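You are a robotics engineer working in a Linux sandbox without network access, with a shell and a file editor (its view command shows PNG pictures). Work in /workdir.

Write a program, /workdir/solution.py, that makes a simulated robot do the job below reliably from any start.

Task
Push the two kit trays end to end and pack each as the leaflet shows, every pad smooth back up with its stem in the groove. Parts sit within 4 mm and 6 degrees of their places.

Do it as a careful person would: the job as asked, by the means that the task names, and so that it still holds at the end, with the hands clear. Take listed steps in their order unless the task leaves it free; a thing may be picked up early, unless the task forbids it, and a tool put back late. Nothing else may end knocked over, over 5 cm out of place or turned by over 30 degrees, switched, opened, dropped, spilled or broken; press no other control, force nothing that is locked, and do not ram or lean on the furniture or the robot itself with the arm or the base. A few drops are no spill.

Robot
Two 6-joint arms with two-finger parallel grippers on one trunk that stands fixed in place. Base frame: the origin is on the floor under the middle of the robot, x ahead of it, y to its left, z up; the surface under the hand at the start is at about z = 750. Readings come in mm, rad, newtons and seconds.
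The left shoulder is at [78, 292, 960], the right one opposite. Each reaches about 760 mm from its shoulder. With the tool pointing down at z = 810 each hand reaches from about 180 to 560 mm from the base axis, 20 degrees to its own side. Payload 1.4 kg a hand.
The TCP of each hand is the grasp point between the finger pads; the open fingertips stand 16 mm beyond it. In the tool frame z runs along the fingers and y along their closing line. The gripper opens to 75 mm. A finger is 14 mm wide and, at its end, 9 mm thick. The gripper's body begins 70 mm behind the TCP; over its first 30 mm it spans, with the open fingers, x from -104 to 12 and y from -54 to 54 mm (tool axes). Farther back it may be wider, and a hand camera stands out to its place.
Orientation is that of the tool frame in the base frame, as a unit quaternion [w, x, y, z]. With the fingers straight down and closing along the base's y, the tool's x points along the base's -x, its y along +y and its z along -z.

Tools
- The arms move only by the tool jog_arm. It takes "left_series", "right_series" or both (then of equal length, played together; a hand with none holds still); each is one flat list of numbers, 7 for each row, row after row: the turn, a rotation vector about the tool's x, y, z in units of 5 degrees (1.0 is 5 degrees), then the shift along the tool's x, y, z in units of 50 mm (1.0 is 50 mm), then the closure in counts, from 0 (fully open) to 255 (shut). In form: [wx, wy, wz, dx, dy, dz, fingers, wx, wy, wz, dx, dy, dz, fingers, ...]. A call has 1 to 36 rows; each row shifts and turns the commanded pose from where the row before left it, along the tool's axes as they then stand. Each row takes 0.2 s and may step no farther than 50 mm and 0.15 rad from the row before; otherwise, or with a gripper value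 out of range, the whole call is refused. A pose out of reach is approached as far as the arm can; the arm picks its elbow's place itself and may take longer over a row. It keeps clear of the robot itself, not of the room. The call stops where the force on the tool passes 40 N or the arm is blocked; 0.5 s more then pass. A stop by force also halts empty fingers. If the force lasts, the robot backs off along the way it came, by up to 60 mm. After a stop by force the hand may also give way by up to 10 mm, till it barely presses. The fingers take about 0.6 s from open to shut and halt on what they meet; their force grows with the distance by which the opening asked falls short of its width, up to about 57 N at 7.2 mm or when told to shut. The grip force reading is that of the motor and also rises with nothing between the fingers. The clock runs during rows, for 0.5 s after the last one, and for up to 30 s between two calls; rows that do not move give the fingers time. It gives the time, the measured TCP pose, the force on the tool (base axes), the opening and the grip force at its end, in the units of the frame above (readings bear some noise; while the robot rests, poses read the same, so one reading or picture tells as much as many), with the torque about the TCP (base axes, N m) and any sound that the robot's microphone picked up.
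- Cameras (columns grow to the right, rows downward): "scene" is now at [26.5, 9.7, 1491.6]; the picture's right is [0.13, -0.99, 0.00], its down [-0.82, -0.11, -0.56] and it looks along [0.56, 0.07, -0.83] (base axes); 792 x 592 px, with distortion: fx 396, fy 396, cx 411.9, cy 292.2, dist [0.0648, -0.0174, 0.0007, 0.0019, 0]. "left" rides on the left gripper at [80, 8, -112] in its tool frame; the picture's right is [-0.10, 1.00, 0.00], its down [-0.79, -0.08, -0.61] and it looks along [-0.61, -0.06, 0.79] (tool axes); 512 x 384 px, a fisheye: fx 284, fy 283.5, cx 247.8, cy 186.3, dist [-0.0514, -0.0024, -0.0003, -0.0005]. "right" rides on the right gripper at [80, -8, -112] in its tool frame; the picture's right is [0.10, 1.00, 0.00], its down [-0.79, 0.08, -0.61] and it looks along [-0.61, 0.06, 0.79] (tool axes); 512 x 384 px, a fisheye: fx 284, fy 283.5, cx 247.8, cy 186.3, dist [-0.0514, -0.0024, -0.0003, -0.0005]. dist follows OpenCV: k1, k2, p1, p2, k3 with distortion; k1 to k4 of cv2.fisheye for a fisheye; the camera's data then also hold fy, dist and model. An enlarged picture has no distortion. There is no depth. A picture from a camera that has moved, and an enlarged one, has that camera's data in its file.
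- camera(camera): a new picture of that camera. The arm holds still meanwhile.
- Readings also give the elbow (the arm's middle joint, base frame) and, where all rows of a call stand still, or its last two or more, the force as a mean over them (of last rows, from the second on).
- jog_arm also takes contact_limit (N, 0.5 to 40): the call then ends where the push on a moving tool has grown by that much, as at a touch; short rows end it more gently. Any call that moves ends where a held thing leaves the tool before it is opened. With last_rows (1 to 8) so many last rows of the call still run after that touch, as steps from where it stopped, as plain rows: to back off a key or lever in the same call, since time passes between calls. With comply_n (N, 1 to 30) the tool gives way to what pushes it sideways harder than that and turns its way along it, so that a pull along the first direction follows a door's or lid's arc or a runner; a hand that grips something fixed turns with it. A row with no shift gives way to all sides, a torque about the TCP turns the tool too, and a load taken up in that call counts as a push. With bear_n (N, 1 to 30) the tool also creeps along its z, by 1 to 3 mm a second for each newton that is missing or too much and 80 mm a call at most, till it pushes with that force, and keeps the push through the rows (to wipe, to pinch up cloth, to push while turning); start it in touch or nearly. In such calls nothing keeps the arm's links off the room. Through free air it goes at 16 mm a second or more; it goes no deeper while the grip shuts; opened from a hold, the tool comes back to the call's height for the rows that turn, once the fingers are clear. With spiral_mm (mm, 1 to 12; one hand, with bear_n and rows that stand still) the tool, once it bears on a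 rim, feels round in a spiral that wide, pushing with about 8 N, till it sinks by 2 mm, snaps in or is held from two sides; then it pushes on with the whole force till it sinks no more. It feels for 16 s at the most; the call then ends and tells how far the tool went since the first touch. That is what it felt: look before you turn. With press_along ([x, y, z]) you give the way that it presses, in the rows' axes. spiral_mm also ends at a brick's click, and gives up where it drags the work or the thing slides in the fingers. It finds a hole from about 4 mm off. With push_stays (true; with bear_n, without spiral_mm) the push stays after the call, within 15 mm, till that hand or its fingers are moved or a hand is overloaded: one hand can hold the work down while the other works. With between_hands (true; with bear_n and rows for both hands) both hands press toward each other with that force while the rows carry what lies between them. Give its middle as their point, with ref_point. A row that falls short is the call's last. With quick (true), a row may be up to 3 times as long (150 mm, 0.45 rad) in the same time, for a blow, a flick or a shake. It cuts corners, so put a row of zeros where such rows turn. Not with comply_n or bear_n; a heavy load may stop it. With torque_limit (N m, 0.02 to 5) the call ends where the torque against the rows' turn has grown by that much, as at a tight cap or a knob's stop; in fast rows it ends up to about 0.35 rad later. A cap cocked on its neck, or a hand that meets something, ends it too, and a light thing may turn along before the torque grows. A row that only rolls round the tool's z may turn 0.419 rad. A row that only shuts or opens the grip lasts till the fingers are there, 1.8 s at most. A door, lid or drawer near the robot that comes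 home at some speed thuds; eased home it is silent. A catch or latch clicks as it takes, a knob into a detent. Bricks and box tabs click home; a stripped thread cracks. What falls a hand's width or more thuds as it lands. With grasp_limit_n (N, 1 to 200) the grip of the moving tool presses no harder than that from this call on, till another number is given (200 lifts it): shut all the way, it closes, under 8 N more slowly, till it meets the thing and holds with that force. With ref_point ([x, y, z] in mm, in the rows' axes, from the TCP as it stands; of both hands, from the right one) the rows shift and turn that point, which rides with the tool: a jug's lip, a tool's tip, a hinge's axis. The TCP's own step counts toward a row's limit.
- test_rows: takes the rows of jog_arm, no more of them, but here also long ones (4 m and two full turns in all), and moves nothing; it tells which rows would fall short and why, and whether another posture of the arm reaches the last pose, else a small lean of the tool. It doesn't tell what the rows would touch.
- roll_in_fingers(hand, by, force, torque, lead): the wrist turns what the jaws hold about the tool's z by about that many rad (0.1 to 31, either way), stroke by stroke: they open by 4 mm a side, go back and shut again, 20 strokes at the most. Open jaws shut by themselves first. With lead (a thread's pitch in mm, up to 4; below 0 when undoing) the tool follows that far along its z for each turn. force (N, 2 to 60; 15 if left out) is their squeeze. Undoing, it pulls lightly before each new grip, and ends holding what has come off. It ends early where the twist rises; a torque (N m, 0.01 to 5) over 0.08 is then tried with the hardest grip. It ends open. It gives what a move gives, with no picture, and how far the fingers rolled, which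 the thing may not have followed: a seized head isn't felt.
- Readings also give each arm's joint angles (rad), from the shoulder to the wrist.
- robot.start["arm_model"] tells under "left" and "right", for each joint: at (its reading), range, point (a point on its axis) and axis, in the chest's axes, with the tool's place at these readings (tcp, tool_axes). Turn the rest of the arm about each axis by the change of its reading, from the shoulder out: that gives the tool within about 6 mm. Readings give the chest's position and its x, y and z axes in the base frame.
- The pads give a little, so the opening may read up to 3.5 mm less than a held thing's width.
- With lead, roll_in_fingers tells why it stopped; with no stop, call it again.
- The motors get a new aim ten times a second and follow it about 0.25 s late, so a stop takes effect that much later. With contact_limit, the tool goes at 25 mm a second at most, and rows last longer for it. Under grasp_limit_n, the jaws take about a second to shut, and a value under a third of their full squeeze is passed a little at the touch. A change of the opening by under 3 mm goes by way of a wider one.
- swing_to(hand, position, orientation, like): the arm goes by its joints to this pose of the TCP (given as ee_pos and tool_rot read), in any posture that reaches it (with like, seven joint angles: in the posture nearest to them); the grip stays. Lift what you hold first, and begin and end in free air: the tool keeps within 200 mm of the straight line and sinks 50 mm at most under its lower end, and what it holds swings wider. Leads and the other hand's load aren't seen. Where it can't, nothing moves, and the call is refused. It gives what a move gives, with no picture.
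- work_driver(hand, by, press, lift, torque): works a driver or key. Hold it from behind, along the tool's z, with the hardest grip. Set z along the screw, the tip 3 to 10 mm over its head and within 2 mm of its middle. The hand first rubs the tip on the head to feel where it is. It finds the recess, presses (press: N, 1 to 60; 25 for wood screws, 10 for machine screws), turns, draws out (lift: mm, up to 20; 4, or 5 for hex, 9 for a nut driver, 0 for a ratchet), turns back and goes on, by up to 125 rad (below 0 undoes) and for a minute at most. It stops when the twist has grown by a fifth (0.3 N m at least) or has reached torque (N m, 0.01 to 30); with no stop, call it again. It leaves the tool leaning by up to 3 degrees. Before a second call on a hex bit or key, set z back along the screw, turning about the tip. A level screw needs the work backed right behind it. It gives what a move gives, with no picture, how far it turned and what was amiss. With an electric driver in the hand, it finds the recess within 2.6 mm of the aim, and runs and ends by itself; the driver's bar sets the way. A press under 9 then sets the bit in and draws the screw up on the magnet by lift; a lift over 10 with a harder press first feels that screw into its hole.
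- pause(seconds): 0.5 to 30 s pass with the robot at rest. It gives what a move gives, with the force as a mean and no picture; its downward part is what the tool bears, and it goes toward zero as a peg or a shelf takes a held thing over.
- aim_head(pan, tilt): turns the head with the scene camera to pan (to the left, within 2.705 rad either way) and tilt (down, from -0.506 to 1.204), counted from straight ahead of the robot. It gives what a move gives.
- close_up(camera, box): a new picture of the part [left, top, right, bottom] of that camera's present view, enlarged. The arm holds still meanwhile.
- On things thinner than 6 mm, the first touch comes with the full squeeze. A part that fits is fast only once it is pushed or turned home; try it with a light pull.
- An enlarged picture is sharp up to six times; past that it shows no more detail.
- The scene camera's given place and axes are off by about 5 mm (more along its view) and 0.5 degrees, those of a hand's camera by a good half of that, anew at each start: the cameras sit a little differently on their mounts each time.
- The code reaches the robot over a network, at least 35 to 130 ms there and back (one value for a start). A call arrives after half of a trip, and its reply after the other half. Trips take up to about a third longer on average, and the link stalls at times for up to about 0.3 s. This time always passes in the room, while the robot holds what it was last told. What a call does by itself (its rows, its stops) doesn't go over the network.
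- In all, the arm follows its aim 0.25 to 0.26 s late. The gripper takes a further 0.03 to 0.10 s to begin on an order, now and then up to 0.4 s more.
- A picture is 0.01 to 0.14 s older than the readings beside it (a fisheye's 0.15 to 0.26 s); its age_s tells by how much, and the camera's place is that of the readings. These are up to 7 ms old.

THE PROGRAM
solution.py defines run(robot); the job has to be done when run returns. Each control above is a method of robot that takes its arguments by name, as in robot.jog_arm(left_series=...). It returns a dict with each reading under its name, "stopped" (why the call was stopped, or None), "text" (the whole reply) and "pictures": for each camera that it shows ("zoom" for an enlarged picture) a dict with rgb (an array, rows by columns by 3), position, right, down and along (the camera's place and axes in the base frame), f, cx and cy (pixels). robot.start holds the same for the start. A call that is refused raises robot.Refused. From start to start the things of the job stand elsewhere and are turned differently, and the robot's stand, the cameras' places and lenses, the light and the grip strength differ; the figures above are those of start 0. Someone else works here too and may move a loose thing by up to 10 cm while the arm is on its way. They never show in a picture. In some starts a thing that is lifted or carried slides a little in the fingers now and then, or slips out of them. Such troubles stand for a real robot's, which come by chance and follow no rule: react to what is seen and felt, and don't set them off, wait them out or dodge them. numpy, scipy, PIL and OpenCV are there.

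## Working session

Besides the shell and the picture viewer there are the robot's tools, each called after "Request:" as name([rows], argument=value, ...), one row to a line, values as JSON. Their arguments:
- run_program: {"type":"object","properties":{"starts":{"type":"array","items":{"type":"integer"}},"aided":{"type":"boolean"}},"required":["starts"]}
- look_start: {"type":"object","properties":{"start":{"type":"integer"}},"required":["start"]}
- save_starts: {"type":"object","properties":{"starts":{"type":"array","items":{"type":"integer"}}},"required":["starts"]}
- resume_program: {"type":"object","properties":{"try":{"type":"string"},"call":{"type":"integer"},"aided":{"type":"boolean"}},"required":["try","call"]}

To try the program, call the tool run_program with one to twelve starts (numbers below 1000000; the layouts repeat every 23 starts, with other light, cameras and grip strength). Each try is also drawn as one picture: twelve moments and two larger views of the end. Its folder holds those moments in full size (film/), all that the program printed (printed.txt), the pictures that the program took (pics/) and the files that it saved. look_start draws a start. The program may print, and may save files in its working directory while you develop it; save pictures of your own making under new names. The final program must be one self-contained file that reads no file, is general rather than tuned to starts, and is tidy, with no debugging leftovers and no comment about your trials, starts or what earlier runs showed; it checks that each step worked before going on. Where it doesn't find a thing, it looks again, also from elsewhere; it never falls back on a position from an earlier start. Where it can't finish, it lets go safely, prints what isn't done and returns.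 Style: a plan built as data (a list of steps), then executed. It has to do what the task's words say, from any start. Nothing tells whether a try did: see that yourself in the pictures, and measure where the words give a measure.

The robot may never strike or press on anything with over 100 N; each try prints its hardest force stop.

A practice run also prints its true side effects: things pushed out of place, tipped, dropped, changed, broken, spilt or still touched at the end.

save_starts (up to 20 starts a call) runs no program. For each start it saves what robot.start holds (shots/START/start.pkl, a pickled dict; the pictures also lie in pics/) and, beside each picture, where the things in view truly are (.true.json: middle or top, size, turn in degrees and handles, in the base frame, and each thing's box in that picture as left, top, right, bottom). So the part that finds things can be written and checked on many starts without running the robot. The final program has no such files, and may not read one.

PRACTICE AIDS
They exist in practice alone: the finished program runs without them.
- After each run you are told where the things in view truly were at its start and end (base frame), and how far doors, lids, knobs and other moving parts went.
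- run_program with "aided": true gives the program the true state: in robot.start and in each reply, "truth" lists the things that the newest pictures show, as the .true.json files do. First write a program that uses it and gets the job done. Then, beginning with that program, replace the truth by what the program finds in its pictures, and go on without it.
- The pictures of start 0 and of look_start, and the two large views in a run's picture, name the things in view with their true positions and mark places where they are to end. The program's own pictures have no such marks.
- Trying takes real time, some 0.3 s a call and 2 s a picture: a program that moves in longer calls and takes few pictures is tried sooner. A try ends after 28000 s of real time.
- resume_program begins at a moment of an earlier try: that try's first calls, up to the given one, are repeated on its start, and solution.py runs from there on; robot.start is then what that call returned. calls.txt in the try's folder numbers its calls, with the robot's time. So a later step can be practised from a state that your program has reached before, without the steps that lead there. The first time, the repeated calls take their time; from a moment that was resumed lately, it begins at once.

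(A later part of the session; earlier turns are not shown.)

```bash
cd /workdir && ls && wc -l src/*.py dev/debug.py && cat src/90_plan.py
```

```text
dev
pics
runs
shots
solution.py
src
start0
v
  169 src/10_geometry.py
  119 src/20_shapes.py
  377 src/30_vision.py
  219 src/40_arm.py
  106 src/50_sight.py
   68 src/55_bench.py
  141 src/60_trays.py
  188 src/70_parts.py
   48 src/90_plan.py
  197 dev/debug.py
 1632 total

# ---------------------------------------------------------------- the plan

Step = collections.namedtuple("Step", "what action arguments")
PLAN = [Step("find everything", survey, ()),
        Step("turn the trays the same way round", turn_trays, ()),
        Step("push the trays end to end", join_trays, ())]
PLAN += [Step(f"pack a {kind} into the {side} tray", pack, (kind, index))
         for kind in ("post", "link", "pad", "pouch", "cable") for index, side in ((1, "left"), (0, "right"))]


def recover(bench):
    """After trouble: get the hands clear, and see afresh where things are."""
    for arm in bench.arms:
        part = next((thing for thing in bench.world.things if thing.holder is arm and thing.kind), None)
        if part and arm.gap < PACKING[part.kind.name].width - 5:
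            bench.world.drop(part)
            arm.bear(NO_LOAD)
            part = None
        if not part and not arm.parked and arm.closure > 254:
            arm.open(arm.gap + 6)
        arm.park()
    for things in bench.things.values():
        loose = [thing for thing in things if thing not in bench.packed and not thing.holder]
        if loose:
            bench.locate(*loose)


def perform(bench, step):
    """Try a step a few times; True if it worked."""
    for attempt in range(4):
        try:
            if attempt:
                recover(bench)
            step.action(bench, *step.arguments)
            return True
        except Trouble as trouble:
            print(f"{step.what}: {trouble}")
    return False


def run(robot):
    bench = Bench(robot)
    for step in PLAN:
        if not perform(bench, step):
            print("not done:", step.what)
            break
    bench.use(None)
```

```bash
cd /workdir && cat src/70_parts.py
```

```text
# ---------------------------------------------------------------- packing the parts
# seat: a part's place in its tray; stops: the offsets from there through which it is brought in free air;
# touches: those that follow, where it may bear on the tray, the last being as near as the fingers get;
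# rest: where on a tray it can lie for a new grip; holds: the ways to hold it, best first; leans: how far
# the hand may lean sideways as it takes it; width: of what is gripped; force: the squeeze; mass: in kg.

def holds(corner, tilts, rolls=(0,)):
    """Poses of the hand with the fingertips' lowest edge at a point of a part."""
    return [pose(corner) @ about("z", roll) @ about("y", -tilt) @ DOWN @ pose((-7, 0, -16)) for tilt in tilts for roll in rolls]


Stop = collections.namedtuple("Stop", "z x y pitch yaw", defaults=(0, 0, 0, 0))
Packing = collections.namedtuple("Packing", "seat stops touches rest holds leans width force mass")
PACKING = {
    "post": Packing(
        seat=pose((-10.6, 1.5, 53.3)) @ about("y", -3),
        stops=[Stop(100), Stop(68), Stop(34), Stop(7)], touches=[Stop(-2)], rest=None,
        holds=holds((0.5, 44.9, 22), (38, 40, 35, 30)) + holds((-5, 44.9, 25), (38, 40, 42, 44)), leans=[0],
        width=24, force=200, mass=0.37),
    "link": Packing(
        seat=pose((44.7, -41, 74)),
        stops=[Stop(34), Stop(20)], touches=[Stop(11)], rest=pose((-48, -20, 100)),
        holds=holds((0, 0, 9.2), (15, 20, 25, 10, 30, 5, 35, 40, 45), (90, -90)), leans=[0],
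        width=17, force=40, mass=0.05),
    "pad": Packing(
        seat=pose((14, -27.8, 95)),
        stops=[Stop(20, x=-2.5, pitch=4), Stop(9, x=-2.5, pitch=4)],
        touches=[Stop(7.5, x=2.5, pitch=4), Stop(3, x=2)], rest=None,
        holds=holds((-62.5, 0, 2.5), (30, 35, 40, 45, 50)) + holds((-65, 0, 2.5), (24, 18)), leans=[0],
        width=8.4, force=200, mass=0.08),
    "pouch": Packing(
        seat=pose((-27.3, -77, 84.5)) @ about("y", -11) @ pose((0, 0, -15)),
        stops=[Stop(45, x=1), Stop(30, x=1), Stop(10, x=1)], touches=[Stop(7, x=-5.5)], rest=None,
        holds=holds((22, 0, 23), (20, 25, 15)), leans=[0, 3, 6, 9, 12, 15, 18], width=6, force=15, mass=0.01),
    "cable": Packing(
        seat=pose((13, 88, 71)) @ about("y", 10.5),
        stops=[Stop(46), Stop(31)], touches=[Stop(26)], rest=pose((14, -27.8, 104.5)),
        holds=holds((-3, 0.5, 3.5), (20, 25, 15, 30, 10, 35)), leans=[0, 4, 8], width=17, force=25, mass=0.02)}
NUDGES = [(0, 0, 0), (-1, -1.5, 0), (1, 1.5, 0), (1.5, -1.5, 0)]
Grip = collections.namedtuple("Grip", "room arm pick hold")
CARRYING = TABLE + 128


def opening(packing):
    return packing.width + 20


def offset(seat, stop):
    return moved(seat, (stop.x, stop.y, stop.z), (0, stop.pitch * DEG, stop.yaw * DEG))


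def clearance(world, points, ignored):
    """The least distance from points to the things that lie about."""
    least = 50.0
    for thing in world.things:
        if thing is not ignored and not thing.holder:
            local = carry(inverse(world.place(thing)), points)
            local = local[np.linalg.norm(local - thing.shape.middle, axis=1) < 180]
            for planes in thing.shape.blockers if len(local) else ():
                least = min(least, (local @ planes[:, :3].T + planes[:, 3]).max(1).min())
    return least


def choose_grip(bench, part, source, goal):
    """The grip that leaves most room at both ends of a part's way; room below 0 means there is none."""
    packing, grips = PACKING[part.kind.name], []
    points = hand_points(opening(packing))
    for arm, (rank, hold) in itertools.product(bench.arms, enumerate(packing.holds)):
        there = min(arm.spare(offset(goal, stop) @ hold) for stop in (packing.stops[0], packing.touches[-1]))
        corner = pose(carry(hold, (7, 0, 16)))
        outward = np.sign((source[:3, 3] - arm.chain.points[0]) @ source[:3, 1])
        for lean in packing.leans if there > 0 else ():
            pick = corner @ about("x", outward * lean) @ inverse(corner) @ hold
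            here = min(arm.spare(raised(source @ pick, height)) for height in (0, 20))
            if here > 0:
                room = min(there - 3, here - 3, 2 * clearance(bench.world, carry(source @ pick, points), part))
                grips.append((min(room, 13) - 2 * rank / len(packing.holds) - 0.9 * lean, Grip(room, arm, pick, hold)))
    return max(grips, key=lambda each: each[0])[1] if grips else Grip(-1000, None, None, None)


def cross_over(bench, arm, goal, part=None):
    """Bring a hand to a pose by way of a height that clears the trays."""
    def aloft(frame):
        points = carry(inverse(arm.hand) @ bench.place(part), part.shape.bulk) if part else [(0, 0, 20)]
        return arm.within_reach(raised(frame, max(0, CARRYING - carry(frame, points)[:, 2].min())))

    arm.move(aloft(arm.hand), aloft(goal), goal)


def pick_up(bench, part, grip):
    packing, arm, world = PACKING[part.kind.name], bench.use(grip.arm), bench.world

    def over(distance):
        frame = bench.place(part) @ grip.pick @ pose((0, 0, -distance))
        return arm.within_reach(frame) if distance else frame

    arm.closure = 255 * (1 - opening(packing) / 75)
    cross_over(bench, arm, over(95))
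    bench.expect(arm, part)
    arm.move(over(32))
    bench.expect(arm, part)
    arm.settle(over(14), 2)
    arm.settle(over(0))
    arm.open(0, grasp_limit_n=packing.force)
    if abs(arm.gap - packing.width + 1) > 4:
        raise Trouble(f"{part.name} is not properly between the fingers ({arm.gap:.0f} mm)")
    slip = inverse(arm.hand) @ over(0)
    held = arm.hand @ pose((slip[0, 3], 0, slip[2, 3]), (0, to_six(slip)[4], 0)) @ inverse(grip.hold)
    world.put(part, held, sigmas((1.2, 1, 1.2), (1.5, 2.5, 1.5)), arm)
    arm.bear(Load(packing.mass, carry(part.frame, part.shape.middle)))
    arm.move(arm.within_reach(raised(arm.hand, 25)), pace=15)


def line_up(bench, part, tray):
    """See how a part sits in the fingers, and where it is over its tray."""
    arm = part.holder
    if arm.gap < PACKING[part.kind.name].width - 5:
        raise Trouble(f"{part.name} slipped out of the fingers")
    bench.world.loosen(part, sigmas((1, 0.2, 1), (0.3, 2, 0.3)), inverse(part.frame))
    held, there = map(any, zip(bench.sight.look(arm, part, tray), bench.sight.look(None, part, tray)))
    if not held and part.shape is not POUCH:
        raise Trouble(f"{part.name} is not seen in the fingers")
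    if not there:
        raise Trouble(f"{tray.name} is not where it was")


def put_down(bench, part, tray, seat, stops, touches):
    packing, arm, world = PACKING[part.kind.name], bench.use(part.holder), bench.world

    def over(stop, nudge=(0, 0, 0)):
        return bench.place(tray) @ pose(nudge) @ offset(seat, stop) @ inverse(bench.place(part)) @ arm.hand

    def lower(nudge):
        for stop in stops:
            if not arm.work_to(over(stop, nudge)):
                return False
        for stop in touches:
            arm.press(over(stop, nudge))
        return (arm.hand - over(touches[-1]))[2, 3] < 5

    cross_over(bench, arm, arm.within_reach(raised(over(stops[0]), 25)), part)
    line_up(bench, part, tray)
    for nudge in NUDGES:
        arm.settle(over(stops[0], nudge), 2)
        line_up(bench, part, tray)
        if lower(nudge):
            break
    else:
        raise Trouble(f"{part.name} does not go down into its place")
    arm.bear(NO_LOAD)
    if packing.mass > 0.1:
        arm.move(over(touches[-1]), pace=6, free=False)
    arm.open(packing.width + 4)
    world.put(part, bench.place(tray) @ seat, sigmas(2.5, 4))
    arm.move(arm.within_reach(raised(arm.hand, 22)), pace=10)
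    arm.closure = 0
    arm.move(arm.within_reach(raised(arm.hand, 60)))


def fetch(bench, kind, tray):
    """Take a loose part of a kind so that it can go into a tray, with a new grip on the way if need be."""
    packing, goal = PACKING[kind], bench.place(tray) @ PACKING[kind].seat
    loose = [part for part in bench.things[kind] if part not in bench.packed]
    grips = {part: choose_grip(bench, part, bench.place(part), goal) for part in loose}
    part = max(loose, key=lambda each: min(grips[each].room, 10) - 0.01 * np.linalg.norm((bench.place(each) - goal)[:3, 3]))
    grip = grips[part]
    if grip.room < 0 and packing.rest is not None:
        routes = [(choose_grip(bench, part, bench.place(part), bench.place(stand) @ packing.rest),
                   choose_grip(bench, part, bench.place(stand) @ packing.rest, goal), stand) for stand in bench.trays]
        first, grip, stand = max(routes, key=lambda route: min(route[0].room, route[1].room))
        if min(first.room, grip.room) >= 0:
            pick_up(bench, part, first)
            put_down(bench, part, stand, packing.rest, [Stop(16), Stop(4)], [Stop(0)])
    if grip.room < 0:
        raise Trouble(f"there is no grip that takes {part.name} to {tray.name}")
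    pick_up(bench, part, grip)
    return part


def pack(bench, kind, index):
    """Put one part of a kind into a tray."""
    packing, tray = PACKING[kind], bench.trays[index]
    part = next((part for part in bench.things[kind] if part.holder), None) or fetch(bench, kind, tray)
    arm = part.holder
    put_down(bench, part, tray, packing.seat, packing.stops, packing.touches)
    bench.packed[part] = tray
    bench.sight.look(arm, tray, part)
```

```bash
cd /workdir && cat src/10_geometry.py src/20_shapes.py
```

```text
import collections
import copy
import functools
import itertools
import math

import cv2
import numpy as np
from scipy.spatial import ConvexHull

DEG = math.pi / 180
TABLE = 750.0


# ---------------------------------------------------------------- poses

def pose(shift=(0, 0, 0), turn=(0, 0, 0)):
    """A 4 x 4 pose from a shift (mm) and a rotation vector (rad)."""
    out = np.eye(4)
    out[:3, :3] = cv2.Rodrigues(np.array(turn, float))[0]
    out[:3, 3] = shift
    return out


def about(axis, degrees):
    return pose(turn=np.eye(3)["xyz".index(axis)] * degrees * DEG)


def inverse(frame):
    out = np.eye(4)
    out[:3, :3] = frame[:3, :3].T
    out[:3, 3] = -frame[:3, :3].T @ frame[:3, 3]
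    return out


def from_six(six):
    return pose(six[:3], six[3:])


def to_six(frame):
    """The shift and the rotation vector of a pose."""
    turn = frame[:3, :3]
    sine = np.array([turn[2, 1] - turn[1, 2], turn[0, 2] - turn[2, 0], turn[1, 0] - turn[0, 1]]) / 2
    size, cosine = np.linalg.norm(sine), (np.trace(turn) - 1) / 2
    if size < 1e-4:
        return np.r_[frame[:3, 3], sine if cosine > 0 else cv2.Rodrigues(turn)[0].ravel()]
    return np.r_[frame[:3, 3], sine * math.atan2(size, cosine) / size]


def difference(goal, now):
    """The shift and the turn, in base axes, that lead from one pose to another."""
    return np.r_[goal[:3, 3] - now[:3, 3], to_six(goal @ inverse(now))[3:]]


def moved(frame, shift=(0, 0, 0), turn=(0, 0, 0)):
    """A pose shifted along the base axes and turned about its own origin."""
    out = pose(turn=turn) @ frame
    out[:3, 3] = frame[:3, 3] + shift
    return out


def carry(frame, points):
    return np.asarray(points, float) @ frame[:3, :3].T + frame[:3, 3]


def flat(x, y, z, degrees):
    return pose((x, y, z), (0, 0, degrees * DEG))


def heading(frame):
    """Where a pose's x axis points, in degrees."""
    return math.degrees(math.atan2(frame[1, 0] - frame[0, 1], frame[0, 0] + frame[1, 1]))


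def wrapped(degrees):
    return (degrees + 180) % 360 - 180


def frame_of(axes, position):
    """A pose from three measured axes (rows) and a position."""
    left, _, right = np.linalg.svd(np.array(axes, float).T)
    out = pose(position)
    out[:3, :3] = left @ right
    return out


def quaternion_pose(position, quaternion):
    w, vector = quaternion[0], np.array(quaternion[1:], float)
    size = np.linalg.norm(vector) + 1e-12
    return pose(position, vector / size * 2 * math.atan2(size, w))


def sigmas(shift, degrees):
    """Six standard deviations from shifts in mm and turns in degrees."""
    return np.r_[np.broadcast_to(shift, 3), np.broadcast_to(degrees, 3) * DEG]


# ---------------------------------------------------------------- kinematics

Load = collections.namedtuple("Load", "mass centre")
NO_LOAD = Load(0.0, (0, 0, 0))


class Chain:
    """The six joints of one arm."""

    JOINTS = [0, 1, 3, 4, 5, 6]

    def __init__(self, start, side):
        model = start["arm_model"][side]
        chest = frame_of(start["chest axes"], start["chest position"])
        self.rest = np.array(model["at"])[self.JOINTS]
        self.range = np.array(model["range"])[self.JOINTS]
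        self.points = carry(chest, np.array(model["point"])[self.JOINTS])
        self.axes = np.array(model["axis"])[self.JOINTS] @ chest[:3, :3].T
        self.axes /= np.linalg.norm(self.axes, axis=1, keepdims=True)
        self.tool = chest @ frame_of(model["tool_axes"], model["tcp"])
        self.twists = np.zeros((6, 4, 4))
        self.twists[:, :3, :3] = np.cross(np.eye(3), self.axes[:, None])
        self.twists[:, :3, 3] = np.cross(self.points, self.axes)

    def links(self, angles):
        """The tool's pose, and a point on and the direction of each joint's axis."""
        turn = (angles - self.rest)[:, None, None]
        steps = np.eye(4) + np.sin(turn) * self.twists + (1 - np.cos(turn)) * (self.twists @ self.twists)
        frames = np.array(list(itertools.accumulate(steps, np.matmul)))
        points, axes = (np.einsum("nij,nj->ni", frames[:, :3, :3], each) for each in (self.points, self.axes))
        return frames[-1] @ self.tool, points + frames[:, :3, 3], axes

    def forward(self, angles):
        return self.links(angles)[0]

    def jacobian(self, goal):
        """How the tool shifts and turns with each joint, at a pose."""
        tool, points, axes = self.links(self.posture(goal)[0])
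        return np.vstack([np.cross(axes, tool[:3, 3] - points).T, axes.T])

    def weight(self, angles, load, own=True):
        """The rough torque of gravity (N m) on each joint from a load, and from the arm's own mass."""
        tool, points, axes = self.links(angles)
        masses = [(load.mass, carry(tool, load.centre), 6)]
        if own:
            masses += [(0.9, (points[1] + points[2]) / 2, 2), (0.9, (points[2] + points[3]) / 2, 3),
                       (0.4, points[3], 3), (0.4, points[4], 4), (0.9, carry(tool, (-35, 0, -100)), 6)]
        torque = np.zeros(6)
        for mass, centre, joints in masses:
            lever = centre - points[:joints]
            torque[:joints] += mass * 9.81e-3 * (lever[:, 0] * axes[:joints, 1] - lever[:, 1] * axes[:joints, 0])
        return torque

    def posture(self, goal):
        """Joint angles with the elbow up for a pose, and the reach (mm) that is left to spare."""
        wrist, pointing = carry(goal, (-44, 0, -166)) - self.points[0], goal[:3, 2]
        swing = math.atan2(wrist[1], wrist[0])
        outward, sideways = carry(about("z", -swing / DEG), pointing)[:2]
        pitch = math.atan2(outward, -pointing[2])
        reach = math.hypot(wrist[0], wrist[1]) - 20 - 74 * math.sin(pitch)
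        rise = wrist[2] - 41 + 74 * math.cos(pitch)
        span = math.hypot(reach, rise)
        bend = math.acos(np.clip((264 ** 2 + 252.2 ** 2 - span ** 2) / (2 * 264 * 252.2), -1, 1))
        upper = math.atan2(reach, rise) - math.asin(252.2 * math.sin(bend) / min(span, 516.2))
        lower = upper + math.pi - bend
        mirror = np.sign(self.axes[0, 2])
        angles = np.array([mirror * swing, upper, math.pi + 0.24 - bend, math.pi - 0.24 - pitch - lower,
                           math.pi / 2 - mirror * math.asin(sideways), 0.0])
        tool, _, axes = self.links(angles)
        angles[5] = heading(inverse(tool) @ goal) * DEG * np.sign(axes[5] @ tool[:3, 2])
        to_stops = np.minimum(angles - self.range[:, 0], self.range[:, 1] - angles).min()
        return angles, min(516 - span, 200 * to_stops)

# ---------------------------------------------------------------- shapes
# Each shape is a set of convex solids. A tray's frame lies under its middle, x away from the
# groove's side and y towards the cable's end; a part's axes are those of its tray when packed.

def block(xs, ys, zs):
    return np.array([(x, y, z) for x in xs for y in ys for z in zs], float)


def slab(half_x, half_y, radius, levels, centre=(0, 0)):
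    """An upright solid with rounded corners; levels are (height, inset) pairs."""
    angles = np.arange(32) * math.pi / 16 + math.pi / 32
    ring = np.c_[np.cos(angles), np.sin(angles)]
    core = np.sign(ring) * (half_x - radius, half_y - radius) + centre
    return np.vstack([np.c_[core + ring * (radius - inset), np.full(32, z)] for z, inset in levels])


def peg(centre, radius, low, high):
    return slab(radius, radius, radius, [(low, 0), (high, 0)], centre)


def axle(levels):
    """A round solid along y; levels are (y, radius) pairs."""
    angles = np.arange(48) * math.pi / 24
    return np.vstack([np.c_[r * np.cos(angles), np.full(48, y), r * np.sin(angles)] for y, r in levels])


def prism(profile, ys):
    return np.array([(x, y, z) for x, z in profile for y in ys], float)


def sheet(plan, zs):
    return np.array([(x, y, z) for x, y in plan for z in zs], float)


def planes_of(solid):
    return np.unique(ConvexHull(solid).equations.round(3), axis=0)


class Shape:
    """tone: its colour; step: the spacing of outline points; rough: how far (mm) the real outline
    strays; share and length: how much of the outline must be found; drawn: how many of the
    solids give an outline; marks: solids of the opposite tone; walls: what hides other things,
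    where not the solids themselves."""

    def __init__(self, solids, tone, step=2.0, rough=0.15, share=0.5, length=60, drawn=None, marks=(), walls=None):
        self.plain, solids = len(solids), [*solids, *marks]
        self.solids, self.tone, self.step, self.rough = solids, tone, step, rough
        self.share, self.length, self.drawn = share, length, drawn
        self.planes = [planes_of(solid) for solid in solids]
        self.blockers = [planes_of(solid) for solid in walls] if walls else self.planes
        self.points, self.bulk = np.vstack(solids), np.vstack(walls or solids)
        self.middle = (self.points.min(0) + self.points.max(0)) / 2


TRAY = Shape(
    [slab(73.5, 117.5, 10.5, [(97, 0), (100, 0), (101.5, 0.4), (102.6, 1.5), (103, 3)])], "pulp",
    step=4.0, rough=0.25, share=0.65, length=160,
    walls=[block((-73, 73), (107, 117), (97, 103)), block((-73, 73), (-117, -106), (97, 103)),
           block((-73, -63), (-117, 117), (97, 103)), block((64, 73), (-117, 117), (97, 103)),
           block((-66, 66), (106, 109), (30, 100)), block((-66, 66), (-108, -105), (0, 100)),
           block((-66, -63), (-108, 108), (30, 100)), block((-66, -33), (-66, 28), (30, 100)),
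           block((-66, -33), (70, 85), (30, 100)), block((12, 34), (-4, 28), (30, 96)),
           block((12, 34), (-80, -44), (30, 96)), block((12, 66), (-80, 28), (30, 69)),
           block((34, 66), (17, 30), (30, 100)), block((57, 66), (-80, -14), (30, 94)),
           block((34, 66), (28, 71), (30, 87)), block((12, 66), (69, 107), (30, 60))])
BOARD = Shape([block((-150, 150), (-65, 65), (2, 6))], "grey", step=4.0, length=160)
POST = Shape([axle([(-99.5, 38.6), (-97.3, 43.8), (-94.5, 46), (-89, 43.8), (-86.9, 38.6)]),
              axle([(-90, 19.1), (97, 19.1), (99.5, 18)]),
              np.vstack([axle([(32.9, 40), (56.8, 40)]) + (-0.3, 0, 1.1), prism([(37, 43.1)], (32.9, 56.8))]),
              peg((54.1, 44.9), 10.9, 34.9, 42.9), block((33, 54.1), (34, 55.8), (34.9, 40.9))],
             "dark", step=3.0, rough=0.3)
LINK = Shape([block((-8.7, 8.7), (-37.5, 40), (0, 14.2)), peg((0, 44.3), 10.7, 0, 16), peg((0, -45.3), 9.3, 0, 14)],
             "steel", rough=0.3, share=0.7)
PAD = Shape([slab(50.9, 43, 11.5, [(0, 1.7), (1.7, 0), (6.4, 0), (7.9, 1.5)]), block((-63, -49), (-4.2, 4.2), (1, 7.4))],
            "dark", step=3.0, share=0.65)
CABLE = Shape(
    [sheet([(-41.5, -4.1), (-41.3, 5.7), (-27.7, 12.9), (-21.5, 13.7), (2, 6), (2, -2.4), (-20.4, -9.1), (-29.6, -9.3),
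            (-37.7, -6.8)], (-1.5, 9)),
     sheet([(2, 6.8), (24.2, 13.2), (34.6, 11.5), (41.5, 8.5), (45.2, 3.7), (44.5, -2.6), (34.6, -8.1), (24.9, -9.1),
            (2, -3)], (-1.5, 8)),
     carry(flat(15, 0, 0, -8.4), block((-1.4, 20.5), (-7.2, 7.1), (7, 16.3))), block((-35.6, -20), (-1.5, 6.8), (7, 15.2))],
    "dark", rough=0.4, share=0.5, length=50,
    marks=[carry(flat(15, 0, 0, -8.4), block((20.5, 32), (-5.3, 4.8), (11.8, 16.1))),
           block((-41.9, -35.6), (-1, 5.7), (14, 15.3)),
           sheet([(0.1, 4.2), (2.6, 4.7), (3.5, -1.6), (2.7, -6), (-0.2, -6), (-1.4, 1.3)], (9.5, 11)),
           sheet([(3.7, -2), (-3.7, -12.4), (-5.2, -11.6), (0.6, 1.5)], (11.8, 13.2))])
CREST = [(-27.5, 0.2, -0.8), (-22.3, 0.7, -2.2), (-18.8, 0, -3.5), (-14, 1.3, -1.7), (-8.6, 2, -1.2), (-4, 0.2, -3),
         (-2, 0.8, -2.6), (0.7, 0.6, -2.2), (4.5, 0.3, -3), (11, 1.7, -2.2), (16, 0.3, -3.2), (20.3, 1.8, -2.5),
         (24.8, 0.2, -2.8), (28.7, 0.8, 0)]
POUCH = Shape([sheet([(x - 0.7, y + 0.8) for x, *ys in pair for y in ys], (29, 29.2)) for pair in zip(CREST, CREST[1:])],
              "grey", step=1.0, rough=0.3, share=0.5, length=40, walls=[block((-33, 33), (-2.5, 2.5), (0, 29))])
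LIMB = Shape([peg((0, 0), 42, -30, 290)[::4]], "any")
CAMERA = Shape([block((10, 95), (-16, 16), (-125, -88))], "any")
FINGER = [(16, 6.2, -5.1, 0.4, 3.0), (12, 6.5, -9.3, 0.5, 3.5), (0, 7, -17, 0, 5.2), (-12, 7.3, -27, 0.5, 7.0),
          (-25, 7.5, -39.5, 1.4, 12.1), (-38, 7.5, -54, 2.9, 17.5), (-50, 7.5, -78, 4, 22.5), (-64, 8, -100, 4, 25)]


@functools.lru_cache(None)
def hand_shape(gap):
    """The gripper in the tool's frame; FINGER gives z, both edges' x, and the inner and outer y."""
    levels = [np.array([(front, inner, z), (front, outer, z), (back, inner, z), (back, 0.8 * outer, z)])
              + (0, gap / 2, 0) for z, front, back, inner, outer in FINGER]
    pieces = [np.vstack(pair) * (1, side, 1) for pair in zip(levels, levels[1:]) for side in (1, -1)]
    body = [block((-104, 10), (-50, 50), (-85, -64)), peg((-44, 0), 36, -250, -85)[::4]]
    walls = [np.vstack(pieces[first:last:2]) for first, last in ((0, 6), (1, 6), (6, 14), (7, 14))]
    return Shape(pieces + body, "dark", share=0.7, length=150, drawn=10, walls=walls + body)


def hand_points(gap):
    """Points all over what the gripper and its camera can touch with, in the tool's frame."""
    def filled(*spans):
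        return block(*(np.linspace(low, high, int(abs(high - low) / 9) + 2) for low, high in spans))

    fingers = [filled((back, 7), (side * gap / 2, side * (gap / 2 + thick)), zs) for side in (1, -1)
               for zs, back, thick in (((3, -8), -33, 8.5), ((-8, -16), -34, 14.5), ((-16, -32), -53, 16.5),
                                       ((-32, -50), -75, 22.5), ((-50, -70), -100, 27))]
    return np.vstack(fingers + [filled((-104, 12), (-54, 54), (-70, -75)), filled((68, 92), (-20, 20), (-100, -124)),
                                filled((12, 66), (-12, 12), (-100, -105))])
```

```bash
cd /workdir && cat src/30_vision.py
```

```text
# ---------------------------------------------------------------- pictures

class View:
    """A picture with its lens; arm is the arm that carried the camera, if any."""

    def __init__(self, picture, arm=None):
        self.rgb = picture["rgb"]
        self.size = np.array(self.rgb.shape[1::-1])
        self.model, self.dist = picture.get("model"), picture.get("dist")
        self.focal = np.array([picture["f"], picture.get("fy", picture["f"])])
        self.centre = np.array([picture["cx"], picture["cy"]])
        self.given = frame_of([picture[key] for key in ("right", "down", "along")], picture["position"])
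        self.arm, self.tones, self.slopes = arm, {}, {}

    def pixels(self, points):
        """Where points in the camera's frame appear."""
        radius = np.hypot(points[..., :1], points[..., 1:2]) + 1e-9
        if self.model == "fisheye":
            angle = np.arctan2(radius, points[..., 2:])
            bent = np.minimum(angle, 1.5) ** 2
            plane = points[..., :2] / radius * angle * np.polyval([*self.dist[::-1], 1], bent)
        else:
            plane = points[..., :2] / np.maximum(points[..., 2:], 1)
        if self.model == "radial":
            k1, k2, p1, p2, k3 = self.dist
            x, y = plane[..., :1], plane[..., 1:]
            r2 = np.minimum(x * x + y * y, 3)
            plane = plane * (1 + k1 * r2 + k2 * r2 ** 2 + k3 * r2 ** 3) + np.concatenate(
                [2 * p1 * x * y + p2 * (r2 + 2 * x * x), p1 * (r2 + 2 * y * y) + 2 * p2 * x * y], -1)
        return plane * self.focal + self.centre

    def shows(self, pixels, border=4):
        inside = ((pixels > border) & (pixels < self.size - 1 - border)).all(-1)
        if self.model == "fisheye":
            inside &= np.linalg.norm(pixels - self.centre, axis=-1) < 0.93 * self.focal[0]
        return inside

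    def tone(self, name):
        """A grey picture in which things of that colour stand out bright."""
        if name not in self.tones:
            red, green, blue = cv2.split(cv2.GaussianBlur(self.rgb.astype(np.float32), (0, 0), 0.6))
            colour = np.maximum(np.maximum(green - red, red - blue), 0)
            self.tones[name] = {"dark": lambda: -(green + 1.5 * colour),
                                "steel": lambda: -(green + 1.5 * colour - 5 * np.clip(blue - green, -8, 8) + 40),
                                "pulp": lambda: red + np.maximum(red - blue, 0),
                                "grey": lambda: green - np.minimum(1.5 * colour, green)}[name]()
        return self.tones[name]

    def slope(self, name, blur):
        """The tone's gradient, scaled so that any clear edge has about length 1."""
        if (name, blur) not in self.slopes:
            tone = cv2.GaussianBlur(self.tone(name), (0, 0), blur)
            slope = np.dstack([cv2.Sobel(tone, -1, 1, 0), cv2.Sobel(tone, -1, 0, 1)]) * blur / 8
            floor = 0.04 * (np.abs(tone) + 30)
            self.slopes[name, blur] = slope / (np.linalg.norm(slope, axis=2) + floor)[..., None]
        return self.slopes[name, blur]


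def sample(image, pixels):
    pixels = pixels.astype(np.float32)
    return cv2.remap(image, pixels[..., 0], pixels[..., 1], cv2.INTER_LINEAR, borderMode=cv2.BORDER_REPLICATE)


def crossing(planes, eye, rays, margin):
    """How far along each ray it enters a convex solid; infinite where it misses."""
    towards = rays @ planes[:, :3].T
    towards[np.abs(towards) < 1e-9] = 1e-9
    depth = (margin - planes[:, :3] @ eye - planes[:, 3]) / towards
    enter = np.where(towards < 0, depth, 0).max(1)
    return np.where(enter < np.where(towards > 0, depth, np.inf).min(1), enter, np.inf)


def outline(shape, relative, step):
    """Points and tangents, in a shape's frame, of its outline as seen from a camera, and which lie on marks."""
    eye = inverse(relative)[:3, 3]
    points, tangents, marked = [], [], []
    for index, solid in enumerate(shape.solids[:shape.drawn]):
        seen = carry(relative, solid)
        axis = seen.mean(0) / np.linalg.norm(seen.mean(0))
        across = np.cross((0, 1, 0), axis)
        plane = seen @ np.array([across, np.cross(axis, across)]).T / np.maximum(seen @ axis, 1)[:, None]
        corners = solid[cv2.convexHull((plane * 1000).astype(np.float32), returnPoints=False)[:, 0]]
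        sides = np.roll(corners, -1, 0) - corners
        ends = np.r_[0, np.cumsum(np.linalg.norm(sides, axis=1))]
        along = np.arange(step / 2, ends[-1], step)
        side = np.searchsorted(ends, along) - 1
        tangent = sides[side] / np.diff(ends)[side, None]
        point = corners[side] + tangent * (along - ends[side])[:, None]
        free, mark = np.ones(len(point), bool), index >= shape.plain
        for other, planes in enumerate(shape.planes):
            if other != index:
                depth = crossing(planes, eye, point - eye, 0.4)
                free &= (1 - depth) * np.linalg.norm(eye) < 2 if mark else np.isinf(depth)
        points.append(point[free])
        tangents.append(-tangent[free] if mark else tangent[free])
        marked.append(np.full(free.sum(), mark))
    return np.vstack(points), np.vstack(tangents), np.concatenate(marked)


def edges(view, shape, relative, others, margin=2.0, border=4):
    """The unhidden outline: its points, pixels, outward normals and the pixels' Jacobians."""
    points, tangents, marked = outline(shape, relative, shape.step)
    seen = carry(relative, points)
    free = view.shows(view.pixels(seen), border) & (seen[:, 2] > 10)
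    for other, place in others:
        back = inverse(place)
        rays = seen @ back[:3, :3].T
        depth = np.where(~marked & (other.tone == shape.tone != "pulp"), 1e9, 1)
        for planes in other.blockers:
            free &= crossing(planes, back[:3, 3], rays, margin if other.tone != "pulp" else 0) > depth
    points, tangents, seen = points[free], tangents[free], seen[free]
    pixels = view.pixels(seen)
    slope = np.stack([view.pixels(seen + axis * 0.01) - pixels for axis in relative[:3, :3].T], 2) / 0.01
    along = np.einsum("nij,nj->ni", slope, tangents)
    normals = along[:, ::-1] * (1, -1) / (np.linalg.norm(along, axis=1, keepdims=True) + 1e-9)
    return points, pixels, normals, np.concatenate([slope, np.cross(points[:, None], slope)], 2)


def nearest_edge(tone, pixels, normals, reach):
    """Offset along each normal of the best fall in tone within reach, and its contrast."""
    offsets = np.arange(-reach - 1, reach + 1.01, 0.5)
    values = sample(tone, pixels[:, None] + offsets[None, :, None] * normals[:, None])
    fall, offsets = values[:, :-4] - values[:, 4:], offsets[2:-2]
    level = np.abs(values[:, :-4]) + np.abs(values[:, 4:]) + 40
    peak = (fall[:, 1:-1] >= fall[:, :-2]) & (fall[:, 1:-1] > fall[:, 2:])
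    merit = np.where(peak, np.minimum(fall / level, 0.2)[:, 1:-1], 0) * np.exp(-(offsets[1:-1] / reach) ** 2)
    rows, best = np.arange(len(pixels)), merit.argmax(1) + 1
    before, top, after = (fall[rows, best + i] for i in (-1, 0, 1))
    fine = np.clip(0.5 * (before - after) / np.minimum(before - 2 * top + after, -1e-6), -1, 1)
    return offsets[best] + 0.5 * fine, np.where(merit.max(1) > 0, top / level[rows, best], 0)


def scatter(view, shape, relative, spread, others):
    """The most likely offset of a shape's pose, by trying many within its spread."""
    _, pixels, normals, jacobian = edges(view, shape, relative, others)
    if len(pixels) < 12:
        return np.zeros(6)
    keep = np.linspace(0, len(pixels) - 1, min(len(pixels), 110)).astype(int)
    pixels, normals, jacobian = pixels[keep], normals[keep], jacobian[keep].reshape(-1, 6)
    root = np.linalg.cholesky(spread)
    moves = (jacobian @ root).astype(np.float32)
    width = math.sqrt((moves ** 2).sum() / len(keep))
    blur = max(1.0, min(4.0, round(width / 4)))
    random = np.random.default_rng(0)
    tried = random.standard_normal((int(np.clip(40 * (width / blur) ** 2, 600, 12000)), 6)) * 1.3
    _, gains, directions = np.linalg.svd(moves / math.sqrt(len(keep)), full_matrices=False)
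    for blur in (blur, max(1.0, blur / 2), max(1.0, blur / 2), 1.0):
        where = pixels + (tried.astype(np.float32) @ moves.T).reshape(len(tried), -1, 2)
        match = -(sample(view.slope(shape.tone, blur), where) * normals).sum(2)
        score = (match * np.abs(match)).mean(1) - 0.004 * (tried ** 2).sum(1)
        best = tried[np.argsort(-score)[:25]]
        jitter = random.standard_normal((25, 40, 6)) * np.minimum(0.5 * blur / (gains + 1e-9), 0.5)
        jitter[:, 0] = 0
        tried = (best[:, None] + jitter @ directions).reshape(-1, 6)
    return root @ best[0]


Fit = collections.namedtuple("Fit", "pose information pull share length")


def register(view, shape, relative, spread, others):
    """Fit a shape's outline to a picture.

    Returns the pose seen from the camera, the information that the edges hold on it, their
    pull away from it, the share of the outline that was found and the outline's length in mm.
    """
    spread = spread + np.diag(sigmas(0.4, 0.15) ** 2)
    offset = scatter(view, shape, relative, spread, others)
    prior, tone = np.linalg.inv(spread), view.tone(shape.tone)
    scale = view.focal[0] / np.linalg.norm(carry(relative, shape.middle))
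    noise = math.hypot(0.3, shape.rough * scale)
    for reach in np.maximum((5, 4, 3, 3, 2.5), 3 * noise).round(0):
        points, pixels, normals, jacobian = edges(view, shape, relative @ from_six(offset), others)
        if len(points) < 12:
            return Fit(relative, None, None, 0, 0)
        gap, contrast = nearest_edge(tone, pixels, normals, reach)
        rows, step = np.einsum("ni,nij->nj", normals, jacobian), np.zeros(6)
        for _ in range(4):
            miss = gap - rows @ step
            weight = np.clip(contrast / 0.06, 0, 1) ** 2 / (1 + (miss / max(noise, reach / 5)) ** 2) ** 2
            weight *= shape.step / 12 / noise ** 2
            information, pull = rows.T @ (rows * weight[:, None]), rows.T @ (weight * gap)
            step = np.linalg.solve(information + prior, pull - prior @ offset)
        offset = to_six(from_six(offset) @ from_six(step))
    found = (np.abs(gap - rows @ step) < max(2.2 * noise, 1.1)) & (contrast > 0.03)
    return Fit(relative @ from_six(offset), information, pull - information @ step, found.mean(),
               len(found) * shape.step)


def search(view, eye, shape, resting, region, headings, count):
    """The best few poses, with scores, of a shape that lies anywhere in a region (xs, ys).

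    The picture is redrawn as if the camera looked straight down, so that a shift of the
    thing is a shift of its outline.
    """
    level, cell = carry(resting, shape.middle)[2], 0.7 * shape.step
    rim = np.linalg.norm(shape.points - shape.middle, axis=1).max() * 1.3 + 8
    xs, ys = (np.arange(high + rim, low - rim, -cell) for low, high in region)
    ground = np.stack(np.broadcast_arrays(xs[:, None], ys, level), -1)
    pixels = view.pixels(carry(inverse(eye), ground))
    flat_view = View({"rgb": sample(view.rgb, pixels), "f": (eye[2, 3] - level) / cell,
                      "cx": (ys[0] - eye[1, 3]) / cell, "cy": (xs[0] - eye[0, 3]) / cell, "position": eye[:3, 3],
                      "right": (0, -1, 0), "down": (-1, 0, 0), "along": (0, 0, -1)})
    slope = flat_view.slope(shape.tone, 1.0) * view.shows(pixels)[..., None].astype(np.float32)
    border, middle = int(rim / cell), np.array([len(ys) // 2, len(xs) // 2])
    rows, columns = len(xs) - 2 * border, len(ys) - 2 * border
    scores = np.zeros((len(headings), rows, columns), np.float32)
    for score, turn in zip(scores, headings):
        frame = flat(xs[middle[1]], ys[middle[0]], 0, turn) @ resting
        _, where, normals, _ = edges(flat_view, shape, inverse(flat_view.given) @ frame, [], border=-1e4)
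        keep = np.linspace(0, len(where) - 1, 70).astype(int)
        for (u, v), normal in zip(np.clip(where[keep] - middle + border, 0, 2 * border).round().astype(int),
                                  normals[keep].astype(np.float32)):
            patch = slope[v:v + rows, u:u + columns]
            match = np.maximum(patch[..., 0] * -normal[0] - patch[..., 1] * normal[1], 0)
            score += match * match / 70
    found, best, apart = [], scores.max(0), int(np.ptp(shape.points, axis=0)[:2].min() / 2 / cell) + 8
    for _ in range(count):
        row, column = np.unravel_index(best.argmax(), best.shape)
        turn = headings[scores[:, row, column].argmax()]
        found.append((flat(xs[row + border], ys[column + border], 0, turn) @ resting, best[row, column]))
        best[max(row - apart, 0):row + apart, max(column - apart, 0):column + apart] = 0
    return found


# ---------------------------------------------------------------- what the robot believes

class Thing:
    """Something with a shape; its pose counts from the base, or from the hand that holds it."""

    def __init__(self, name, shape, kind=None):
        self.name, self.shape, self.kind = name, shape, kind
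        self.frame, self.holder = None, None


class World:
    """One Kalman filter over the errors of the cameras and arms and the poses of all things."""

    JOINT_ERROR = np.array([0.6, 1.0, 1.5, 3.0, 3.0, 3.0]) * DEG
    JOINT_SAG = np.array([0.01, 0.1, 0.1, 0.6, 0.6, 0.3]) * DEG
    PLAY = sigmas(0.9, 0.25)

    def __init__(self):
        self.mean, self.cov, self.blocks = np.zeros(0), np.zeros((0, 0)), {}
        self.things, self.arms = [], []
        self.forget("scene", sigmas((3.5, 3.5, 6), 0.5))

    def add_arm(self, arm):
        self.arms.append(arm)
        for part, spread in (("joints", self.JOINT_ERROR), ("sag", self.JOINT_SAG), ("stand", sigmas(1.5, 0.1)),
                             ("play", self.PLAY), ("mount", sigmas(2.0, 0.25))):
            self.forget((arm, part), spread)
        self.put(arm.fingers, self.hand(arm), sigmas(0.1, 0.05), arm)

    def forget(self, key, spread):
        """Start six numbers of the state afresh."""
        if key not in self.blocks:
            self.blocks[key] = np.arange(6) + len(self.mean)
            self.mean, self.cov = np.pad(self.mean, (0, 6)), np.pad(self.cov, (0, 6))
        block = self.blocks[key]
        self.mean[block], self.cov[block], self.cov[:, block] = 0, 0, 0
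        self.cov[block, block] = spread ** 2

    def loosen(self, key, spread, pivot=None):
        """Allow for an unknown move, along and about the axes of a pivot."""
        root = np.diag(spread)
        if pivot is not None:
            turn = pivot[:3, :3]
            root = np.block([[turn, np.cross(pivot[:3, 3], turn.T).T], [np.zeros((3, 3)), turn]]) @ root
        self.cov[np.ix_(self.blocks[key], self.blocks[key])] += root @ root.T

    def fade(self, arm, travel):
        """An arm's play changes as it moves."""
        block, kept = self.blocks[arm, "play"], math.exp(-travel / 200)
        self.mean[block] *= kept
        self.cov[block] *= kept
        self.cov[:, block] *= kept
        self.loosen((arm, "play"), self.PLAY * math.sqrt(1 - kept ** 2))

    def put(self, thing, frame, spread, holder=None):
        """Take a thing to be at a pose in the base frame; a held thing's spread counts at the TCP."""
        if thing not in self.things:
            self.things.append(thing)
        thing.frame, thing.holder = inverse(self.hand(holder)) @ frame if holder else frame, holder
        self.forget(thing, 0 * spread)
        self.loosen(thing, spread, inverse(thing.frame) if holder else None)

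    def shift(self, thing, frame, spread):
        """Take a loose thing to have moved to about this pose."""
        thing.frame = frame @ inverse(from_six(self.value(thing)))
        self.loosen(thing, spread)

    def drop(self, thing):
        if thing in self.things:
            self.things.remove(thing)
        thing.frame, thing.holder = None, None

    def value(self, key):
        return self.mean[self.blocks[key]]

    def warp(self, arm, angles):
        """What turns a hand's reading into its true pose, at these joint readings."""
        bent = angles + self.value((arm, "joints")) + self.value((arm, "sag")) * arm.chain.weight(angles, arm.load)
        stand, play = self.value((arm, "stand")), self.value((arm, "play"))
        tool = arm.chain.forward(bent)
        tool = moved(tool, stand[:3] + np.cross(stand[3:], tool[:3, 3] - arm.chain.points[0]), stand[3:])
        return moved(tool, play[:3], play[3:]) @ inverse(arm.chain.forward(angles))

    def hand(self, arm):
        return self.warp(arm, arm.angles) @ arm.reading

    def eye(self, view):
        if view.arm:
            return self.hand(view.arm) @ view.arm.mount @ from_six(self.value((view.arm, "mount")))
        return view.given @ from_six(self.value("scene"))

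    def place(self, thing):
        own = thing.frame @ from_six(self.value(thing))
        return self.hand(thing.holder) @ own if thing.holder else own

    def relative(self, view, thing):
        if view.arm and thing.holder is view.arm:
            mount = view.arm.mount @ from_six(self.value((view.arm, "mount")))
            return inverse(mount) @ thing.frame @ from_six(self.value(thing))
        return inverse(self.eye(view)) @ self.place(thing)

    def sensitivity(self, view, thing, about_pose):
        """A thing's pose in a view, counted from about_pose, and its Jacobian by the state."""
        keys = [thing, (view.arm, "mount") if view.arm else "scene"]
        for arm in {view.arm} ^ {thing.holder}:
            keys += [(arm, part) for part in ("joints", "sag", "stand", "play")] if arm else []
        back = inverse(about_pose)
        here = to_six(back @ self.relative(view, thing))
        jacobian = np.zeros((6, len(self.mean)))
        for index in np.concatenate([self.blocks[key] for key in keys]):
            self.mean[index] += 1e-3
            jacobian[:, index] = (to_six(back @ self.relative(view, thing)) - here) / 1e-3
            self.mean[index] -= 1e-3
        return here, jacobian

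    def match(self, view, thing, slack=0.0):
        """Fit a thing in a picture, near where it is believed to be."""
        expected = self.relative(view, thing)
        jacobian = self.sensitivity(view, thing, expected)[1]
        spread = jacobian @ self.cov @ jacobian.T + np.diag(sigmas(slack, slack / 2) ** 2)
        return register(view, thing.shape, expected, spread, self.around(view, thing))

    def around(self, view, thing):
        """All that may hide a thing in a view, as shapes with their poses."""
        others = [(other.shape, self.relative(view, other)) for other in self.things if other is not thing]
        back = inverse(self.eye(view))
        return others + [(shape, back @ frame) for arm in self.arms if arm is not view.arm for shape, frame in arm.limbs()]

    def observe(self, view, thing):
        """Find a thing in a picture and learn from it: True, False if it isn't there, None if it is hidden."""
        fit = self.match(view, thing)
        if fit.length < thing.shape.length * (0.6 if fit.share > 0.9 else 1):
            return None
        if fit.share < thing.shape.share + 0.15:
            fit = max(fit, self.match(view, thing, 2.0), key=lambda each: each.share)
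        if fit.share < thing.shape.share:
            return False
        self.learn(view, thing, fit)
        return True

    def learn(self, view, thing, fit):
        soften = np.linalg.inv(np.eye(6) + fit.information @ np.diag(sigmas(0.15, 0.08) ** 2))
        information, pull, before = soften @ fit.information, soften @ fit.pull, self.mean.copy()
        for _ in range(3):
            here, jacobian = self.sensitivity(view, thing, fit.pose)
            shared = self.cov @ jacobian.T
            gain = shared @ np.linalg.inv(np.eye(6) + information @ jacobian @ shared)
            self.mean = before + gain @ (pull - information @ (here + jacobian @ (before - self.mean)))
        self.cov -= gain @ information @ shared.T
        self.cov = (self.cov + self.cov.T) / 2
```

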